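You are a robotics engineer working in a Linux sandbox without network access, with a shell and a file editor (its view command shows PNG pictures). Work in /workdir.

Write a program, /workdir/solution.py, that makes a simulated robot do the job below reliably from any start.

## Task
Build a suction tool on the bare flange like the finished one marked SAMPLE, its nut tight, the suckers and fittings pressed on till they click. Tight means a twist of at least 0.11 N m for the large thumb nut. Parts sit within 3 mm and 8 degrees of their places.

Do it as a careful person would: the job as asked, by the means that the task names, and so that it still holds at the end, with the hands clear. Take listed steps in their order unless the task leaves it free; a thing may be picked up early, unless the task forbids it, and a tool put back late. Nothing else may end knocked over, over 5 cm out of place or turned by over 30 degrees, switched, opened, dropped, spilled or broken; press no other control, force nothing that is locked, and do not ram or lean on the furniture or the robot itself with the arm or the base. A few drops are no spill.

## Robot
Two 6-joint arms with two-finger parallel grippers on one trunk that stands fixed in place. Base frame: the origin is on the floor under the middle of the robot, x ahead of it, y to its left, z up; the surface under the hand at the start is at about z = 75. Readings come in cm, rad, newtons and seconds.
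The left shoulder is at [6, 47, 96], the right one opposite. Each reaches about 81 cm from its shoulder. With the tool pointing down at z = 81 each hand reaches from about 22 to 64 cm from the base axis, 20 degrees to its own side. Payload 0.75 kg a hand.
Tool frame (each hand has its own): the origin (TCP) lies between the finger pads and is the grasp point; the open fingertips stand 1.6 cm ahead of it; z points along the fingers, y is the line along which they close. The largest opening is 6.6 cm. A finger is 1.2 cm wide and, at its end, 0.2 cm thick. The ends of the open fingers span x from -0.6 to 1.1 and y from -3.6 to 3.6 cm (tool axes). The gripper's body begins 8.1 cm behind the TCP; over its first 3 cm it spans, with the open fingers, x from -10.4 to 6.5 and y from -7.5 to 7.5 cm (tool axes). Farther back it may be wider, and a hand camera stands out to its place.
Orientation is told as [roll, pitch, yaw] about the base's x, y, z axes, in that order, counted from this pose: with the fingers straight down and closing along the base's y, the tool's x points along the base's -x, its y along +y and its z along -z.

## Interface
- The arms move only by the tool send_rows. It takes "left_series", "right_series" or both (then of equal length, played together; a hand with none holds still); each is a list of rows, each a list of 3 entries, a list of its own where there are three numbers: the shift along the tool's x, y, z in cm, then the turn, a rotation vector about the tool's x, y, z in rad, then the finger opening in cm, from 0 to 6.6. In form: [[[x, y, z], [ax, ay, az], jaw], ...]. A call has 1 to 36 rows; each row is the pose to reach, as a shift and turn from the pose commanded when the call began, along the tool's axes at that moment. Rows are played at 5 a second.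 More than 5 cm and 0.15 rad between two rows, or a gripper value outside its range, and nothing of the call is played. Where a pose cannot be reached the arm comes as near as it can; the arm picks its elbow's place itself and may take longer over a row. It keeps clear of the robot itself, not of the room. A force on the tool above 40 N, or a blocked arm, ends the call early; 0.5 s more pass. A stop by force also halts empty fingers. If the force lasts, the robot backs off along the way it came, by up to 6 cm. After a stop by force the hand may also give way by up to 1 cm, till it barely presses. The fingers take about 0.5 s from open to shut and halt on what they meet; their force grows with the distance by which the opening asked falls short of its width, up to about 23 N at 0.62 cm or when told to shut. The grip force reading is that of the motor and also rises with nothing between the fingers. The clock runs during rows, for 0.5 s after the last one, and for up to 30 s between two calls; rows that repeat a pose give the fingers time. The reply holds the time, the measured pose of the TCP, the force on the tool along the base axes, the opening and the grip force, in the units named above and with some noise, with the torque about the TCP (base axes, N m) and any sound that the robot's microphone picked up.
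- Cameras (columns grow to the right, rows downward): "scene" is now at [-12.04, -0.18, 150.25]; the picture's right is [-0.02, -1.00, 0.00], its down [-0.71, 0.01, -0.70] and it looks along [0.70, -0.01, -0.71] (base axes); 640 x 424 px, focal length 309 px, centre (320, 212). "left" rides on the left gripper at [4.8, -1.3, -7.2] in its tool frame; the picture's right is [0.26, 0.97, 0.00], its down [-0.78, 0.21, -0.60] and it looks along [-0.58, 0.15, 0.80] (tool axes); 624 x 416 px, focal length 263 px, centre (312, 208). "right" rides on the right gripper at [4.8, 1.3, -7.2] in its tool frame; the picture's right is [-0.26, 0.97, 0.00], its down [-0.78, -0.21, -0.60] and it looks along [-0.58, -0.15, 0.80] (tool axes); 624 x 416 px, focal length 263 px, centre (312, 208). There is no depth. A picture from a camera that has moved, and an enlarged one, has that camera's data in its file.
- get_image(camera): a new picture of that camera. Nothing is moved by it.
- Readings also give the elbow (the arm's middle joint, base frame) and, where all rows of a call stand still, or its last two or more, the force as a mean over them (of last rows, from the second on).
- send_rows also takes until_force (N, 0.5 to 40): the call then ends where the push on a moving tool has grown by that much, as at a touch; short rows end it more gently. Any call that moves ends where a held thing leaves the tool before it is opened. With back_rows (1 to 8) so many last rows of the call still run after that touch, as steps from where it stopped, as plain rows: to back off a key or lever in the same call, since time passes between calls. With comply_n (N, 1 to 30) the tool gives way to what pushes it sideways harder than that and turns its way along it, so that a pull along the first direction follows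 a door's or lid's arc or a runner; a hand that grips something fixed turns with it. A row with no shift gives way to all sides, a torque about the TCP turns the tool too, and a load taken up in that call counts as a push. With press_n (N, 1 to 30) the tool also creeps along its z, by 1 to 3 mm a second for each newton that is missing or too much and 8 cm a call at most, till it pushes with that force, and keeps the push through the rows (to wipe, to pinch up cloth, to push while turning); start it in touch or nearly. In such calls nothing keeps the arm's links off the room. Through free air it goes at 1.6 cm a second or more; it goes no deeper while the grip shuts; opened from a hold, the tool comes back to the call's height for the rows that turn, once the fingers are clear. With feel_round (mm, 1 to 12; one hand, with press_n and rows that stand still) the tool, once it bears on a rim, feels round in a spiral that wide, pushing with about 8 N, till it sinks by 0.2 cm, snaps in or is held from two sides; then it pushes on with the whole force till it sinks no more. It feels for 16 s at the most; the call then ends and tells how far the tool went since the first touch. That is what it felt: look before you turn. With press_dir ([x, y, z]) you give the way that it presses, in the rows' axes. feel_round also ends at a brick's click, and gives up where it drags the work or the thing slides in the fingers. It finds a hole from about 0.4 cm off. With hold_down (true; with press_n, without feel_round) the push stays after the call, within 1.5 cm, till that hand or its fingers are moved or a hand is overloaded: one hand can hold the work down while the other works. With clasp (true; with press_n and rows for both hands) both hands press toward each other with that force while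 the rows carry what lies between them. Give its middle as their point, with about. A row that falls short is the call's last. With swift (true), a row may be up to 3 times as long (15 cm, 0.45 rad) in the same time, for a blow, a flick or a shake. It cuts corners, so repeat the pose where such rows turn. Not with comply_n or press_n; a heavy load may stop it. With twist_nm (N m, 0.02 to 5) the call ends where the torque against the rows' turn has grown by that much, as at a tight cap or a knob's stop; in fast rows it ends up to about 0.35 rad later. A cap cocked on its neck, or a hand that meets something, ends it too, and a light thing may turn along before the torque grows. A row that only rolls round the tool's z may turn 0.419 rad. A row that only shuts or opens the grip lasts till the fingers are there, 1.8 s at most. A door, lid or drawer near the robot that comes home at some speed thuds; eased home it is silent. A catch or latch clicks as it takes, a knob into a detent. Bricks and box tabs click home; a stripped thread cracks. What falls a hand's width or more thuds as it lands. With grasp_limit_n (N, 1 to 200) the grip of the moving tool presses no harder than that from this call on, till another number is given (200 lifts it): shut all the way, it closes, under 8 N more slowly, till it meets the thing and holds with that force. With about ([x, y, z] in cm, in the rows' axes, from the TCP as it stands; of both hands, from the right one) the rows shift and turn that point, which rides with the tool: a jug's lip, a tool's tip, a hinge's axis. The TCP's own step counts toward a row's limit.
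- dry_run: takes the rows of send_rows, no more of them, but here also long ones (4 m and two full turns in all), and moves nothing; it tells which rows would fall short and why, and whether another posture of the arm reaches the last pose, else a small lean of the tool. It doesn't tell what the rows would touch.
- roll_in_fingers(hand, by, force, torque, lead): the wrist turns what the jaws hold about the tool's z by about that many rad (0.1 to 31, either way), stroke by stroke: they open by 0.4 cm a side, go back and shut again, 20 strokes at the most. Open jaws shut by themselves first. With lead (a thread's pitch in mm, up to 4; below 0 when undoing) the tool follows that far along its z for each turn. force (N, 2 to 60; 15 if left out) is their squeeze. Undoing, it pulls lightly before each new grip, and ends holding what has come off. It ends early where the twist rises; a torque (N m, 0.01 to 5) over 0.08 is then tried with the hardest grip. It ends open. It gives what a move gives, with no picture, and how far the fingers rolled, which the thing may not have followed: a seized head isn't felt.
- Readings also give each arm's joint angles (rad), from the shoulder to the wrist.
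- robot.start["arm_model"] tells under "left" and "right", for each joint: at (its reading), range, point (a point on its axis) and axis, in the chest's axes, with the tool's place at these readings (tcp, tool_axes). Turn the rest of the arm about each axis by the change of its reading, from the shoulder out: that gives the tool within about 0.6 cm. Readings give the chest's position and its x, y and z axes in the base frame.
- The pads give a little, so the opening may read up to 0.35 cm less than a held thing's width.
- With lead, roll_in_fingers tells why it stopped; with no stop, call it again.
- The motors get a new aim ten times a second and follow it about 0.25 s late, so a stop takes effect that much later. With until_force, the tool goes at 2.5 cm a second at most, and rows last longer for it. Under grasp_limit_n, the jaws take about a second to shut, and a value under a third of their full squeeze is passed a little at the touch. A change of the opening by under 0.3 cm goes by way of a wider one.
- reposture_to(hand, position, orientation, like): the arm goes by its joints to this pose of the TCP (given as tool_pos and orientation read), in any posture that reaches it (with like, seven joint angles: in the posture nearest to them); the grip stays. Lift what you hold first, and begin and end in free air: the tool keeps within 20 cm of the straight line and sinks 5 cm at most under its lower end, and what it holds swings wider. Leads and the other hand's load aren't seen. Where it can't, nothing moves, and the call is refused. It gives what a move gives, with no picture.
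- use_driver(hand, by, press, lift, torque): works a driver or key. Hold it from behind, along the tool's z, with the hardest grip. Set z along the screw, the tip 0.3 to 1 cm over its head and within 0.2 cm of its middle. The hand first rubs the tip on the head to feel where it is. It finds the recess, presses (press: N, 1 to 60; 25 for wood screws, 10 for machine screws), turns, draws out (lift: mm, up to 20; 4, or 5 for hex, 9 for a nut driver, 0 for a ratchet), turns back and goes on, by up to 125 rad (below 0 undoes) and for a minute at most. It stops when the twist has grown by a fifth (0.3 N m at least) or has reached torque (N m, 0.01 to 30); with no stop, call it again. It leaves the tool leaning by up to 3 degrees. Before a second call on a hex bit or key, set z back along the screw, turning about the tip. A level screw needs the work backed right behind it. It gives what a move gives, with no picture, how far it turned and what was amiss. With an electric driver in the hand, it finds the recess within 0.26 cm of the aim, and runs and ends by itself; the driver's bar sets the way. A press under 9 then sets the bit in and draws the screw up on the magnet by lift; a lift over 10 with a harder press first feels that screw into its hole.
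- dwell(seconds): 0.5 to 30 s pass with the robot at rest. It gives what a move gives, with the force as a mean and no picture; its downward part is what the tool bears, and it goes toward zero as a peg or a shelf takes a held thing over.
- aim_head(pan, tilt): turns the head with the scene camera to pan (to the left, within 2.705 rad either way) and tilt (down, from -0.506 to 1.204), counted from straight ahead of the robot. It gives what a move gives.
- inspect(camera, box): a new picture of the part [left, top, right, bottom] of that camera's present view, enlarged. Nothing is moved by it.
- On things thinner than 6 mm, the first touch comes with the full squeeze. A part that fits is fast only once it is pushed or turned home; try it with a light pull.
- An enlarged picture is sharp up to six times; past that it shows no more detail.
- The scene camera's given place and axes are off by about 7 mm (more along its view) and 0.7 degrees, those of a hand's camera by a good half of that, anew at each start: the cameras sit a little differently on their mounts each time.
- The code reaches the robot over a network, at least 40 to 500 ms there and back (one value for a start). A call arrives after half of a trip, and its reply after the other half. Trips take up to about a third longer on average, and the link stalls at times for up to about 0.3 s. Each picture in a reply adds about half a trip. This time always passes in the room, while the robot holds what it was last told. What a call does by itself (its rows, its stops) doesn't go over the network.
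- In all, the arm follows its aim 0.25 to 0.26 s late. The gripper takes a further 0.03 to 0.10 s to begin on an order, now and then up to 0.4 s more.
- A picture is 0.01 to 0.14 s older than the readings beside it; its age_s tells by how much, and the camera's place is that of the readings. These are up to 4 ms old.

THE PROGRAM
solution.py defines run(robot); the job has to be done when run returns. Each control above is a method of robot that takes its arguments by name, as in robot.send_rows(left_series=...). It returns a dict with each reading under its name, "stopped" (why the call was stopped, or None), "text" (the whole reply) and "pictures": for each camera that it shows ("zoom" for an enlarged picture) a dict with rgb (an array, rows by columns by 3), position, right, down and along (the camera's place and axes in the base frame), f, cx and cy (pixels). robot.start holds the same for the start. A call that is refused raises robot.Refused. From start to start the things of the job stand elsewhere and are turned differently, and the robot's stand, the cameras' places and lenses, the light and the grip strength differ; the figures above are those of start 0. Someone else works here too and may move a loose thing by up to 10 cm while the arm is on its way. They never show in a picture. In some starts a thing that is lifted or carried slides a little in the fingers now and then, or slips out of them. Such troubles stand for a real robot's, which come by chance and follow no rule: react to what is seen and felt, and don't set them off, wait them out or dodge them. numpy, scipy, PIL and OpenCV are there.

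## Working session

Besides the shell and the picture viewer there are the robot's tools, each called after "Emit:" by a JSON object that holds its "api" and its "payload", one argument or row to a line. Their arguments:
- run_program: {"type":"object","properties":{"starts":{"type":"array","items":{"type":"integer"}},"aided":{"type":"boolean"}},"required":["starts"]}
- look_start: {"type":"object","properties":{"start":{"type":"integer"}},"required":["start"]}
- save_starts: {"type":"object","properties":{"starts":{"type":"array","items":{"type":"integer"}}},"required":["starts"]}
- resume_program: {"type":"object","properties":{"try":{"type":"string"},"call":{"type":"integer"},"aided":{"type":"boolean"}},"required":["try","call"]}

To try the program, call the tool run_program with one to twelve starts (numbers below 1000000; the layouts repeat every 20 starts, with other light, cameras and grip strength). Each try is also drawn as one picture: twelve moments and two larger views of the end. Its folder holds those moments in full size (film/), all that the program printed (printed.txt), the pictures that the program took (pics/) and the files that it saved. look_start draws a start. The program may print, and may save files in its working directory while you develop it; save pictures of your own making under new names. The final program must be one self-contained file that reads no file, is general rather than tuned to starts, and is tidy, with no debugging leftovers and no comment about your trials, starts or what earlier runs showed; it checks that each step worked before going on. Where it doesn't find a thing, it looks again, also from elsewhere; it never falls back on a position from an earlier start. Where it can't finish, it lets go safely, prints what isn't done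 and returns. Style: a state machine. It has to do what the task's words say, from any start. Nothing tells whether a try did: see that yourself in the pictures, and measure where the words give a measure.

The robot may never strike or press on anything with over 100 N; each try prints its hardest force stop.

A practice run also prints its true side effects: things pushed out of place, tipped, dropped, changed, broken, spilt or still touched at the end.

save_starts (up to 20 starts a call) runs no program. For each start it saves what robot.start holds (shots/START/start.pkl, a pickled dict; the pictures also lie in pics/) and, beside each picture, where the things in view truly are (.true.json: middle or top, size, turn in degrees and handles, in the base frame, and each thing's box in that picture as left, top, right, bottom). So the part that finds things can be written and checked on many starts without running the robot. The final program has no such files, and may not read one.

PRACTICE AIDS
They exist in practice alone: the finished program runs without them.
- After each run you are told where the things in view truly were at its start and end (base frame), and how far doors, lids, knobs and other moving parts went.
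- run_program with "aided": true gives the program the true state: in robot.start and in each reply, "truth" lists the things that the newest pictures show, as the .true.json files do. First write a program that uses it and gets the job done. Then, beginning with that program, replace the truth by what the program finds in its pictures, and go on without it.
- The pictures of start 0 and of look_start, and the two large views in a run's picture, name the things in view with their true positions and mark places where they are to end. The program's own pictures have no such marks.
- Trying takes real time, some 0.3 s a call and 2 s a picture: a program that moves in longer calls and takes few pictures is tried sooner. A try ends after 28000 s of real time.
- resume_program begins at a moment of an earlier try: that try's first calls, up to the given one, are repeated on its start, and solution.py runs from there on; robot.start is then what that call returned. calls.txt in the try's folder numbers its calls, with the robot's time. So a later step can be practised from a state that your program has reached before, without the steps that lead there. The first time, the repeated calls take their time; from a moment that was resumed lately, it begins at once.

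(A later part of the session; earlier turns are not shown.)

Emit:
{"api": "run_program", "payload": {
  "starts": [1,7,10,16,17,910018,910019,910000,910003,910005],
  "aided": true
}}

```text
start 1: the program ran to its end; ended at 978 s after 555 calls; force stops 0; side effects: none; picture: runs/020_start1/film.png
truly, at the start (base frame, cm): bare tool flange middle [38.6, -0.3, 78.9], turned 17.0 degrees; red collar middle [37.0, 12.3, 76.2], turned -177.0 degrees; black cross arm middle [44.1, 14.6, 76.6], turned 101.0 degrees; white cross arm middle [23.9, 1.8, 76.1], turned -110.0 degrees; large thumb nut middle [29.4, -21.3, 75.7], turned 166.0 degrees; black hose fitting middle [38.3, -28.0, 76.2], turned -63.0 degrees; brass silencer middle [26.2, -27.1, 76.3], turned -22.0 degrees; blue sucker middle [33.5, 18.5, 76.1], turned 143.0 degrees; blue sucker middle [32.0, 11.1, 76.1], turned -174.0 degrees; blue sucker middle [24.8, -13.6, 76.1], turned -31.0 degrees; blue sucker middle [32.5, -16.4, 76.1], turned 20.0 degrees; short test block middle [50.0, -25.0, 78.7], turned -93.0 degrees; small wooden holder middle [39.5, -17.0, 75.5], turned -90.0 degrees; middle test block middle [58.0, -23.5, 79.5], turned -88.0 degrees; power switch middle [59.2, -33.2, 79.8], turned to 20.0 degrees (shut 0.0, open 20.0); down button middle [58.7, -37.7, 79.8], slid to -0.0 (shut 0.0, open 0.3)
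truly, at the end (base frame, cm): bare tool flange middle [33.2, 1.5, 78.9], turned 1.0 degrees; red collar middle [33.2, 1.5, 77.8], turned 122.0 degrees; black cross arm middle [33.3, 1.5, 80.6], turned -179.0 degrees; white cross arm middle [33.3, 1.5, 81.1], turned -89.0 degrees; large thumb nut middle [33.2, 1.5, 81.7], turned 157.0 degrees; black hose fitting middle [29.7, -1.6, 77.1], turned -60.0 degrees; brass silencer middle [36.9, -1.4, 77.1], turned 69.0 degrees; blue sucker middle [33.1, 7.0, 82.5], turned 115.0 degrees; blue sucker middle [38.9, 1.6, 82.5], turned 129.0 degrees; blue sucker middle [33.4, -4.1, 82.5], turned 26.0 degrees; blue sucker middle [27.7, 1.4, 82.5], turned -7.0 degrees; usb stick middle [46.4, -56.7, 75.4], turned -20.0 degrees; short test block middle [50.0, -25.0, 78.7], turned -93.0 degrees; speed dial middle [59.2, -45.3, 80.4], turned to 70.0 degrees (shut 0.0, open 70.0); probe button middle [59.1, -41.0, 79.8], slid to -0.0 (shut 0.0, open 0.3); down button middle [58.7, -37.7, 79.8], slid to -0.0 (shut 0.0, open 0.3)
truly, parts that move: power switch turns from 0 (shut) to 20 (open) degrees: 20 at the start, 20 to 20 on the way, 20 at the end; down button slides from 0 (shut) to 3 (open) mm: -0 at the start, -0 to -0 on the way, -0 at the end; speed dial turns from 0 (shut) to 70 (open) degrees: 70 at the start, 70 to 70 on the way, 70 at the end; probe button slides from 0 (shut) to 3 (open) mm: -0 at the start, -0 to -0 on the way, -0 at the end; parts scale tare button slides from 0 (shut) to 2 (open) mm: -0 at the start, -0 to -0 on the way, -0 at the end

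start 7: the program ran to its end; ended at 817 s after 534 calls; force stops 0; side effects: none; picture: runs/020_start7/film.png
truly, at the start (base frame, cm): bare tool flange middle [36.7, 2.4, 78.9], turned 92.0 degrees; red collar middle [27.3, 3.2, 76.2], turned 134.0 degrees; black cross arm middle [28.1, 16.3, 76.6], turned -103.0 degrees; white cross arm middle [27.4, -20.1, 76.1], turned 59.0 degrees; large thumb nut middle [46.9, -26.1, 75.7], turned 141.0 degrees; black hose fitting middle [35.8, -18.6, 76.2], turned -72.0 degrees; brass silencer middle [44.1, 3.5, 76.3], turned 63.0 degrees; blue sucker middle [52.4, 5.8, 76.1], turned 130.0 degrees; blue sucker middle [37.2, 14.8, 76.1], turned -80.0 degrees; blue sucker middle [37.4, -9.3, 76.1], turned 35.0 degrees; blue sucker middle [45.8, -4.0, 76.1], turned 74.0 degrees; small wooden holder middle [44.5, -17.0, 75.5], turned -90.0 degrees; short test block middle [55.0, -25.0, 78.7], turned -93.0 degrees; middle test block middle [63.0, -23.5, 79.5], turned -88.0 degrees; power switch middle [64.2, -33.2, 79.8], turned to 20.0 degrees (shut 0.0, open 20.0)
truly, at the end (base frame, cm): bare tool flange middle [36.5, 4.4, 78.9], turned 59.0 degrees; red collar middle [36.4, 4.3, 77.8], turned 88.0 degrees; black cross arm middle [36.5, 4.4, 80.6], turned -122.0 degrees; white cross arm middle [36.5, 4.4, 81.1], turned 148.0 degrees; large thumb nut middle [36.5, 4.4, 81.7], turned 138.0 degrees; black hose fitting middle [37.2, -0.2, 77.1], turned 123.0 degrees; brass silencer middle [40.9, 5.9, 77.1], turned -75.0 degrees; blue sucker middle [31.7, 7.3, 82.5], turned 163.0 degrees; blue sucker middle [39.4, 9.1, 82.5], turned -112.0 degrees; blue sucker middle [33.5, -0.3, 82.5],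 turned 44.0 degrees; blue sucker middle [41.3, 1.5, 82.5], turned 54.0 degrees; usb stick middle [51.4, -56.7, 75.4], turned -20.0 degrees; short test block middle [55.0, -25.0, 78.7], turned -93.0 degrees; small wooden holder middle [44.5, -17.0, 75.5], turned -90.0 degrees; speed dial middle [64.2, -45.3, 80.4], turned to 70.0 degrees (shut 0.0, open 70.0); down button middle [63.7, -37.7, 79.8], slid to -0.0 (shut 0.0, open 0.3)
truly, parts that move: power switch turns from 0 (shut) to 20 (open) degrees: 20 at the start, 20 to 20 on the way, 20 at the end; speed dial turns from 0 (shut) to 70 (open) degrees: 70 at the start, 70 to 70 on the way, 70 at the end; down button slides from 0 (shut) to 3 (open) mm: -0 at the start, -0 to -0 on the way, -0 at the end; parts scale tare button slides from 0 (shut) to 2 (open) mm: -0 at the start, -0 to -0 on the way, -0 at the end

start 10: the program ran to its end; ended at 673 s after 488 calls; force stops 0; side effects: none; picture: runs/020_start10/film.png
truly, at the start (base frame, cm): bare tool flange middle [46.1, 6.5, 78.9], turned -101.0 degrees; red collar middle [50.8, 17.3, 76.2], turned 151.0 degrees; black cross arm middle [37.1, 21.7, 76.6], turned -98.0 degrees; white cross arm middle [35.4, -10.3, 76.1], turned -105.0 degrees; large thumb nut middle [28.7, 7.6, 75.7], turned -17.0 degrees; black hose fitting middle [49.5, -2.8, 76.2], turned -44.0 degrees; brass silencer middle [44.9, -2.6, 76.3], turned 89.0 degrees; blue sucker middle [32.5, 33.7, 76.1], turned -163.0 degrees; blue sucker middle [36.9, 5.9, 76.1], turned -35.0 degrees; blue sucker middle [29.0, -13.9, 76.1], turned -171.0 degrees; blue sucker middle [38.6, -24.6, 76.1], turned -145.0 degrees; small wooden holder middle [49.5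, -12.0, 75.5], turned -90.0 degrees; short test block middle [60.0, -20.0, 78.7], turned -93.0 degrees; middle test block middle [68.0, -18.5, 79.5], turned -88.0 degrees
truly, at the end (base frame, cm): bare tool flange middle [32.7, -4.5, 78.9], turned -105.0 degrees; red collar middle [32.8, -4.4, 77.8], turned 106.0 degrees; black cross arm middle [32.8, -4.5, 80.6], turned 75.0 degrees; white cross arm middle [32.8, -4.5, 81.1], turned 165.0 degrees; large thumb nut middle [32.7, -4.5, 81.7], turned -63.0 degrees; black hose fitting middle [30.8, -0.2, 77.1], turned -118.0 degrees; brass silencer middle [28.9, -7.2, 77.1], turned 89.0 degrees; blue sucker middle [27.3, -3.1, 82.5], turned 153.0 degrees; blue sucker middle [34.2, 0.9, 82.6], turned -37.0 degrees; blue sucker middle [38.2, -5.9, 82.5], turned -83.0 degrees; blue sucker middle [31.4, -9.9, 82.5], turned -97.0 degrees; usb stick middle [56.4, -51.7, 75.4], turned -20.0 degrees
truly, parts that move: parts scale tare button slides from 0 (shut) to 2 (open) mm: -0 at the start, -0 to -0 on the way, -0 at the end; power switch turns from 0 (shut) to 20 (open) degrees: 20 at the start, 20 to 20 on the way, 20 at the end; probe button slides from 0 (shut) to 3 (open) mm: -0 at the start, -0 to -0 on the way, -0 at the end

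start 16: the program ran to its end; ended at 1005 s after 584 calls; force stops 0; side effects: none; picture: runs/020_start16/film.png
truly, at the start (base frame, cm): bare tool flange middle [50.8, 0.7, 78.9], turned 177.0 degrees; red collar middle [46.2, 8.9, 76.2], turned 5.0 degrees; black cross arm middle [37.6, 11.8, 76.6], turned 117.0 degrees; white cross arm middle [39.0, -14.0, 76.1], turned -90.0 degrees; large thumb nut middle [34.2, -8.3, 75.7], turned 47.0 degrees; black hose fitting middle [50.8, -8.9, 76.2], turned 2.0 degrees; brass silencer middle [43.0, -7.7, 76.3], turned 157.0 degrees; blue sucker middle [62.4, -3.0, 76.1], turned 59.0 degrees; blue sucker middle [52.9, 12.4, 76.1], turned 138.0 degrees; blue sucker middle [37.6, -0.5, 76.1], turned -70.0 degrees; blue sucker middle [48.1, -13.9, 76.1], turned -103.0 degrees; small wooden holder middle [54.5, -17.0, 75.5], turned -90.0 degrees; short test block middle [65.0, -25.0, 78.7], turned -93.0 degrees; middle test block middle [73.0, -23.5, 79.5], turned -88.0 degrees; power switch middle [74.2, -33.2, 79.8], turned to 20.0 degrees (shut 0.0, open 20.0); down button middle [73.7, -37.7, 79.8], slid to -0.0 (shut 0.0, open 0.3)
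truly, at the end (base frame, cm): bare tool flange middle [33.8, -1.5, 78.9], turned 155.0 degrees; red collar middle [33.8, -1.5, 77.8], turned -19.0 degrees; black cross arm middle [33.8, -1.5, 80.6], turned 155.0 degrees; white cross arm middle [33.8, -1.5, 81.1], turned -115.0 degrees; large thumb nut middle [33.8, -1.5, 81.7], turned 36.0 degrees; black hose fitting middle [38.3, -0.4, 77.1], turned -65.0 degrees; brass silencer middle [31.8, 2.7, 77.1], turned 102.0 degrees; blue sucker middle [38.9, -3.9, 82.5], turned 3.0 degrees; blue sucker middle [36.2, 3.6, 82.6], turned 59.0 degrees; blue sucker middle [28.7, 0.8, 82.5], turned -62.0 degrees; blue sucker middle [31.4, -6.5, 82.5], turned -93.0 degrees
truly, parts that move: power switch turns from 0 (shut) to 20 (open) degrees: 20 at the start, 20 to 20 on the way, 20 at the end; down button slides from 0 (shut) to 3 (open) mm: -0 at the start, -0 to -0 on the way, -0 at the end; parts scale tare button slides from 0 (shut) to 2 (open) mm: -0 at the start, -0 to -0 on the way, -0 at the end

start 17: the program ran to its end; ended at 774 s after 499 calls; force stops 0; side effects: none; picture: runs/020_start17/film.png
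truly, at the start (base frame, cm): bare tool flange middle [41.7, 0.3, 78.9], turned 27.0 degrees; red collar middle [46.2, 11.0, 76.2], turned 74.0 degrees; black cross arm middle [36.4, 24.1, 76.6], turned 62.0 degrees; white cross arm middle [34.0, -10.2, 76.1], turned -11.0 degrees; large thumb nut middle [27.4, 6.3, 75.7], turned 41.0 degrees; black hose fitting middle [24.5, -4.1, 76.2], turned 25.0 degrees; brass silencer middle [29.4, -28.1, 76.3], turned -50.0 degrees; blue sucker middle [47.4, 19.7, 76.1], turned 158.0 degrees; blue sucker middle [38.7, 14.3, 76.1], turned -1.0 degrees; blue sucker middle [24.4, -17.3, 76.1], turned -10.0 degrees; blue sucker middle [36.4, -20.4, 76.1], turned 179.0 degrees; small wooden holder middle [44.5, -17.0, 75.5], turned -90.0 degrees; short test block middle [55.0, -25.0, 78.7], turned -93.0 degrees
truly, at the end (base frame, cm): bare tool flange middle [33.2, 1.0, 78.9], turned 17.0 degrees; red collar middle [33.2, 1.0, 77.8], turned 46.0 degrees; black cross arm middle [33.2, 1.0, 80.6], turned 16.0 degrees; white cross arm middle [33.2, 1.0, 81.1], turned 106.0 degrees; large thumb nut middle [33.2, 1.0, 81.7], turned -15.0 degrees; black hose fitting middle [30.6, -2.9, 77.1], turned -92.0 degrees; brass silencer middle [37.5, -0.8, 77.1], turned 74.0 degrees; blue sucker middle [31.6, 6.4, 82.5], turned 98.0 degrees; blue sucker middle [38.5, 2.6, 82.5], turned -104.0 degrees; blue sucker middle [27.8, -0.6, 82.5], turned -170.0 degrees; blue sucker middle [34.7, -4.3, 82.5], turned -134.0 degrees; usb stick middle [51.4, -56.7, 75.4], turned -20.0 degrees; short test block middle [55.0, -25.0, 78.7], turned -93.0 degrees; small wooden holder middle [44.5, -17.0, 75.5], turned -90.0 degrees; speed dial middle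 [64.2, -45.3, 80.4], turned to 70.0 degrees (shut 0.0, open 70.0); down button middle [63.7, -37.7, 79.8], slid to -0.0 (shut 0.0, open 0.3)
truly, parts that move: down button slides from 0 (shut) to 3 (open) mm: -0 at the start, -0 to -0 on the way, -0 at the end; speed dial turns from 0 (shut) to 70 (open) degrees: 70 at the start, 70 to 70 on the way, 70 at the end; parts scale tare button slides from 0 (shut) to 2 (open) mm: -0 at the start, -0 to -0 on the way, -0 at the end

start 910018: the program ran to its end; ended at 1204 s after 731 calls; force stops 0; side effects: none; picture: runs/020_start910018/film.png
truly, at the start (base frame, cm): bare tool flange middle [45.9, -4.6, 78.9], turned 165.0 degrees; red collar middle [30.5, -2.2, 76.2], turned 147.0 degrees; black cross arm middle [33.8, 7.5, 76.6], turned 10.0 degrees; white cross arm middle [33.6, -32.9, 76.1], turned 163.0 degrees; large thumb nut middle [45.9, -13.9, 75.7], turned -160.0 degrees; black hose fitting middle [24.0, -14.4, 76.2], turned 34.0 degrees; brass silencer middle [30.6, -9.3, 76.3], turned -123.0 degrees; blue sucker middle [47.8, 11.9, 76.1], turned -71.0 degrees; blue sucker middle [44.6, 5.3, 76.1], turned 5.0 degrees; blue sucker middle [25.1, -8.9, 76.1], turned -134.0 degrees; blue sucker middle [33.8, -14.8, 76.1], turned -167.0 degrees; small wooden holder middle [44.5, -27.0, 75.5], turned -90.0 degrees; short test block middle [55.0, -35.0, 78.7], turned -93.0 degrees; middle test block middle [63.0, -33.5, 79.5], turned -88.0 degrees; power switch middle [64.2, -43.2, 79.8], turned to 20.0 degrees (shut 0.0, open 20.0); tall test block middle [71.0, -35.0, 80.5], turned -82.0 degrees
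truly, at the end (base frame, cm): bare tool flange middle [30.9, -2.7, 78.9], turned 174.0 degrees; red collar middle [30.9, -2.7, 77.8], turned 144.0 degrees; black cross arm middle [30.9, -2.7, 80.6], turned -8.0 degrees; white cross arm middle [30.9, -2.7, 81.1], turned -97.0 degrees; large thumb nut middle [30.9, -2.7, 81.7], turned -136.0 degrees; black hose fitting middle [34.8, -0.1, 77.1], turned 13.0 degrees; brass silencer middle [27.7, 0.7, 77.1], turned -98.0 degrees; blue sucker middle [31.7, 2.8, 82.5], turned -121.0 degrees; blue sucker middle [25.4, -2.0, 82.5], turned 106.0 degrees; blue sucker middle [30.2, -8.3, 82.5], turned -95.0 degrees; blue sucker middle [36.5, -3.5, 82.5], turned -89.0 degrees; small wooden holder middle [44.5, -27.0, 75.5], turned -90.0 degrees; short test block middle [55.0, -35.0, 78.7], turned -93.0 degrees; down button middle [63.7, -47.7, 79.8], slid to -0.0 (shut 0.0, open 0.3); power switch middle [64.2, -43.2, 79.8], turned to 20.0 degrees (shut 0.0, open 20.0); middle test block middle [63.0, -33.5, 79.5], turned -88.0 degrees
truly, parts that move: power switch turns from 0 (shut) to 20 (open) degrees: 20 at the start, 20 to 20 on the way, 20 at the end; down button slides from 0 (shut) to 3 (open) mm: -0 at the start, -0 to -0 on the way, -0 at the end; probe button slides from 0 (shut) to 3 (open) mm: -0 at the start, -0 to -0 on the way, -0 at the end; parts scale tare button slides from 0 (shut) to 2 (open) mm: -0 at the start, -0 to -0 on the way, -0 at the end; up button slides from 0 (shut) to 3 (open) mm: -0 at the start, -0 to -0 on the way, -0 at the end

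start 910019: the program ran to its end; ended at 1038 s after 691 calls; force stops 0; side effects: none; picture: runs/020_start910019/film.png
truly, at the start (base frame, cm): bare tool flange middle [42.4, 9.9, 78.9], turned -92.0 degrees; red collar middle [33.2, 18.3, 76.2], turned -165.0 degrees; black cross arm middle [30.0, 34.2, 76.6], turned 83.0 degrees; white cross arm middle [25.7, -12.0, 76.1], turned -75.0 degrees; large thumb nut middle [38.3, -12.3, 75.7], turned 74.0 degrees; black hose fitting middle [32.7, -7.0, 76.2], turned -3.0 degrees; blue sucker middle [45.9, 22.7, 76.1], turned 27.0 degrees; blue sucker middle [26.5, 10.6, 76.1], turned 102.0 degrees; blue sucker middle [31.1, 1.6, 76.1], turned 38.0 degrees; blue sucker middle [32.6, 23.1, 76.1], turned -94.0 degrees; small wooden holder middle [44.5, -7.0, 75.5], turned -90.0 degrees; short test block middle [55.0, -15.0, 78.7], turned -93.0 degrees; middle test block middle [63.0, -13.5, 79.5], turned -88.0 degrees; power switch middle [64.2, -23.2, 79.8], turned to 20.0 degrees (shut 0.0, open 20.0); down button middle [63.8, -27.7, 79.8], slid to -0.0 (shut 0.0, open 0.3); tall test block middle [71.0, -15.0, 80.5], turned -82.0 degrees
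truly, at the end (base frame, cm): bare tool flange middle [31.7, 2.3, 78.9], turned -100.0 degrees; red collar middle [31.7, 2.2, 77.8], turned 167.0 degrees; black cross arm middle [31.7, 2.3, 80.6], turned -101.0 degrees; white cross arm middle [31.7, 2.3, 81.1], turned 170.0 degrees; large thumb nut middle [31.7, 2.3, 81.7], turned 49.0 degrees; black hose fitting middle [29.3, 6.3, 77.1], turned -133.0 degrees; brass silencer middle [28.1, -0.8, 77.1], turned 20.0 degrees; blue sucker middle [32.7, 7.8, 82.5], turned -153.0 degrees; blue sucker middle [37.2, 1.4, 82.5], turned -15.0 degrees; blue sucker middle [30.6, -3.2, 82.5], turned 101.0 degrees; blue sucker middle [26.2, 3.2, 82.5], turned -75.0 degrees; usb stick middle [51.4, -46.7, 75.4], turned -20.0 degrees; speed dial middle [64.2, -35.3, 80.4], turned to 70.0 degrees (shut 0.0, open 70.0)
truly, parts that move: power switch turns from 0 (shut) to 20 (open) degrees: 20 at the start, 20 to 20 on the way, 20 at the end; down button slides from 0 (shut) to 3 (open) mm: -0 at the start, -0 to -0 on the way, -0 at the end; speed dial turns from 0 (shut) to 70 (open) degrees: 70 at the start, 70 to 70 on the way, 70 at the end; probe button slides from 0 (shut) to 3 (open) mm: -0 at the start, -0 to -0 on the way, -0 at the end; parts scale tare button slides from 0 (shut) to 2 (open) mm: -0 at the start, -0 to -0 on the way, -0 at the end; emergency stop slides from 0 (shut) to 7 (open) mm: 0 at the start, 0 to 0 on the way, 0 at the end

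start 910000: the program ran to its end; ended at 714 s after 465 calls; force stops 0; side effects: none; picture: runs/020_start910000/film.png
truly, at the start (base frame, cm): bare tool flange middle [45.8, 4.5, 78.9], turned -97.0 degrees; red collar middle [42.7, -5.0, 76.2], turned 96.0 degrees; black cross arm middle [41.2, 20.7, 76.6], turned 124.0 degrees; white cross arm middle [35.3, 2.0, 76.1], turned -82.0 degrees; large thumb nut middle [51.5, -4.6, 75.7], turned -123.0 degrees; black hose fitting middle [44.4, -22.9, 76.2], turned 72.0 degrees; brass silencer middle [45.0, -9.1, 76.3], turned -160.0 degrees; blue sucker middle [28.8, 0.8, 76.1], turned -83.0 degrees; blue sucker middle [51.2, 14.6, 76.1], turned 141.0 degrees; blue sucker middle [31.6, -9.2, 76.1], turned 78.0 degrees; blue sucker middle [30.5, -20.5, 76.1], turned -99.0 degrees; small wooden holder middle [49.5, -17.0, 75.5], turned -90.0 degrees
truly, at the end (base frame, cm): bare tool flange middle [34.1, 1.8, 78.9], turned -122.0 degrees; red collar middle [36.4, 1.8, 77.8], turned -4.0 degrees; black cross arm middle [41.2, 20.7, 76.6], turned 124.0 degrees; white cross arm middle [35.1, 16.9, 76.1], turned -46.0 degrees; large thumb nut middle [51.5, -4.6, 75.7], turned -123.0 degrees; black hose fitting middle [33.4, 6.4, 77.1], turned 113.0 degrees; brass silencer middle [29.6, 0.3, 77.2], turned 154.0 degrees; blue sucker middle [27.2, 1.7, 76.1], turned -99.0 degrees; blue sucker middle [51.2, 14.6, 76.1], turned 141.0 degrees; blue sucker middle [31.6, -9.2, 76.1], turned 78.0 degrees; blue sucker middle [30.5, -20.5, 76.1], turned -99.0 degrees; small wooden holder middle [49.5, -17.0, 75.5], turned -90.0 degrees; short test block middle [60.0, -25.0, 78.7], turned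 -93.0 degrees; usb stick middle [56.4, -56.7, 75.4], turned -20.0 degrees; down button middle [68.8, -37.7, 79.8], slid to -0.0 (shut 0.0, open 0.3); probe button middle [69.1, -41.0, 79.8], slid to -0.0 (shut 0.0, open 0.3)
truly, parts that move: parts scale tare button slides from 0 (shut) to 2 (open) mm: -0 at the start, -0 to -0 on the way, -0 at the end; power switch turns from 0 (shut) to 20 (open) degrees: 20 at the start, 20 to 20 on the way, 20 at the end; down button slides from 0 (shut) to 3 (open) mm: -0 at the start, -0 to -0 on the way, -0 at the end; probe button slides from 0 (shut) to 3 (open) mm: -0 at the start, -0 to -0 on the way, -0 at the end

start 910003: the program ran to its end; ended at 1470 s after 788 calls; force stops 0; side effects: none; picture: runs/020_start910003/film.png
truly, at the start (base frame, cm): bare tool flange middle [45.9, -9.7, 78.9], turned 109.0 degrees; red collar middle [27.9, -5.0, 76.2], turned 95.0 degrees; black cross arm middle [43.4, 20.6, 76.6], turned -77.0 degrees; white cross arm middle [29.6, -13.6, 76.1], turned 3.0 degrees; large thumb nut middle [37.2, 1.3, 75.7], turned -102.0 degrees; black hose fitting middle [31.6, -18.3, 76.2], turned 100.0 degrees; brass silencer middle [34.1, -37.3, 76.3], turned -145.0 degrees; blue sucker middle [36.8, 17.7, 76.1], turned 138.0 degrees; blue sucker middle [36.1, 11.6, 76.1], turned -90.0 degrees; blue sucker middle [45.7, 8.0, 76.1], turned 99.0 degrees; blue sucker middle [31.5, -27.6, 76.1], turned -175.0 degrees; small wooden holder middle [44.5, -22.0, 75.5], turned -90.0 degrees; short test block middle [55.0, -30.0, 78.7], turned -93.0 degrees; middle test block middle [63.0, -28.5, 79.5], turned -88.0 degrees; power switch middle [64.2, -38.2,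 79.8], turned to 20.0 degrees (shut 0.0, open 20.0); down button middle [63.7, -42.7, 79.8], slid to -0.0 (shut 0.0, open 0.3)
truly, at the end (base frame, cm): bare tool flange middle [34.1, 1.3, 78.9], turned 101.0 degrees; black cross arm middle [34.1, 1.3, 80.6], turned -78.0 degrees; white cross arm middle [34.1, 1.3, 81.1], turned 11.0 degrees; large thumb nut middle [34.1, 1.3, 81.7], turned -123.0 degrees; blue sucker middle [39.6, 2.4, 82.5], turned 36.0 degrees; blue sucker middle [28.6, 0.2, 82.5], turned 22.0 degrees; blue sucker middle [33.0, 6.7, 82.5], turned 125.0 degrees; blue sucker middle [35.2, -32.2, 76.0], turned 78.0 degrees; short test block middle [55.0, -30.0, 78.7], turned -93.0 degrees; small wooden holder middle [44.5, -22.0, 75.5], turned -90.0 degrees; usb stick middle [51.4, -61.7, 75.4], turned -20.0 degrees; down button middle [63.7, -42.7, 79.8], slid to -0.0 (shut 0.0, open 0.3); probe button middle [64.1, -46.0, 79.8], slid to -0.0 (shut 0.0, open 0.3); power switch middle [64.2, -38.2, 79.8], turned to 20.0 degrees (shut 0.0, open 20.0); speed dial middle [64.2, -50.3, 80.4], turned to 70.0 degrees (shut 0.0, open 70.0); middle test block middle [63.0, -28.5, 79.5], turned -88.0 degrees
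truly, parts that move: power switch turns from 0 (shut) to 20 (open) degrees: 20 at the start, 20 to 20 on the way, 20 at the end; down button slides from 0 (shut) to 3 (open) mm: -0 at the start, -0 to -0 on the way, -0 at the end; probe button slides from 0 (shut) to 3 (open) mm: -0 at the start, -0 to -0 on the way, -0 at the end; parts scale tare button slides from 0 (shut) to 2 (open) mm: -0 at the start, -0 to -0 on the way, -0 at the end; speed dial turns from 0 (shut) to 70 (open) degrees: 70 at the start, 70 to 70 on the way, 70 at the end; up button slides from 0 (shut) to 3 (open) mm: -0 at the start, -0 to -0 on the way, -0 at the end

start 910005: the program ran to its end; ended at 1674 s after 971 calls; force stops 0; side effects: none; picture: runs/020_start910005/film.png
truly, at the start (base frame, cm): bare tool flange middle [45.0, 1.0, 78.9], turned 100.0 degrees; red collar middle [35.0, -22.4, 76.2], turned 17.0 degrees; black cross arm middle [40.8, 21.9, 76.6], turned 107.0 degrees; white cross arm middle [33.8, -29.2, 76.1], turned 1.0 degrees; large thumb nut middle [29.6, -18.1, 75.7], turned 150.0 degrees; black hose fitting middle [38.5, -15.6, 76.2], turned 77.0 degrees; brass silencer middle [24.7, -8.2, 76.3], turned -106.0 degrees; blue sucker middle [27.9, 21.3, 76.1], turned -105.0 degrees; blue sucker middle [31.1, -9.9, 76.1], turned -44.0 degrees; blue sucker middle [28.9, 4.2, 76.1], turned 138.0 degrees; blue sucker middle [24.7, -15.5, 76.1], turned -79.0 degrees; small wooden holder middle [44.5, -17.0, 75.5], turned -90.0 degrees; short test block middle [55.0, -25.0, 78.7], turned -93.0 degrees; middle test block middle [63.0, -23.5, 79.5], turned -88.0 degrees; power switch middle [64.2, -33.2, 79.8], turned to 20.0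 degrees (shut 0.0, open 20.0); down button middle [63.7, -37.7, 79.8], slid to -0.0 (shut 0.0, open 0.3)
truly, at the end (base frame, cm): bare tool flange middle [35.1, -3.0, 78.9], turned 70.0 degrees; red collar middle [35.0, -3.0, 77.8], turned -111.0 degrees; black cross arm middle [35.1, -3.0, 80.6], turned -109.0 degrees; white cross arm middle [35.1, -3.0, 81.1], turned -18.0 degrees; large thumb nut middle [35.1, -3.0, 81.7], turned 176.0 degrees; brass silencer middle [39.1, -0.6, 77.1], turned -66.0 degrees; blue sucker middle [33.1, 1.4, 77.7], turned 34.0 degrees; blue sucker middle [33.2, -8.2, 82.5], turned -17.0 degrees; blue sucker middle [36.9, 2.3, 82.5], turned 151.0 degrees; blue sucker middle [40.4, -4.7, 82.5], turned 79.0 degrees; usb stick middle [51.4, -56.7, 75.4], turned -20.0 degrees; short test block middle [55.0, -25.0, 78.7], turned -93.0 degrees; small wooden holder middle [44.5, -17.0, 75.5], turned -90.0 degrees; speed dial middle [64.2, -45.3, 80.4], turned to 70.0 degrees (shut 0.0, open 70.0); down button middle [63.7, -37.7, 79.8], slid to -0.0 (shut 0.0, open 0.3); probe button middle [64.1, -41.0, 79.8], slid to -0.0 (shut 0.0, open 0.3)
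truly, parts that move: power switch turns from 0 (shut) to 20 (open) degrees: 20 at the start, 20 to 20 on the way, 20 at the end; down button slides from 0 (shut) to 3 (open) mm: -0 at the start, -0 to -0 on the way, -0 at the end; speed dial turns from 0 (shut) to 70 (open) degrees: 70 at the start, 70 to 70 on the way, 70 at the end; parts scale tare button slides from 0 (shut) to 2 (open) mm: -0 at the start, -0 to -0 on the way, -0 at the end; probe button slides from 0 (shut) to 3 (open) mm: -0 at the start, -0 to -0 on the way, -0 at the end; up button slides from 0 (shut) to 3 (open) mm: -0 at the start, -0 to -0 on the way, -0 at the end
```

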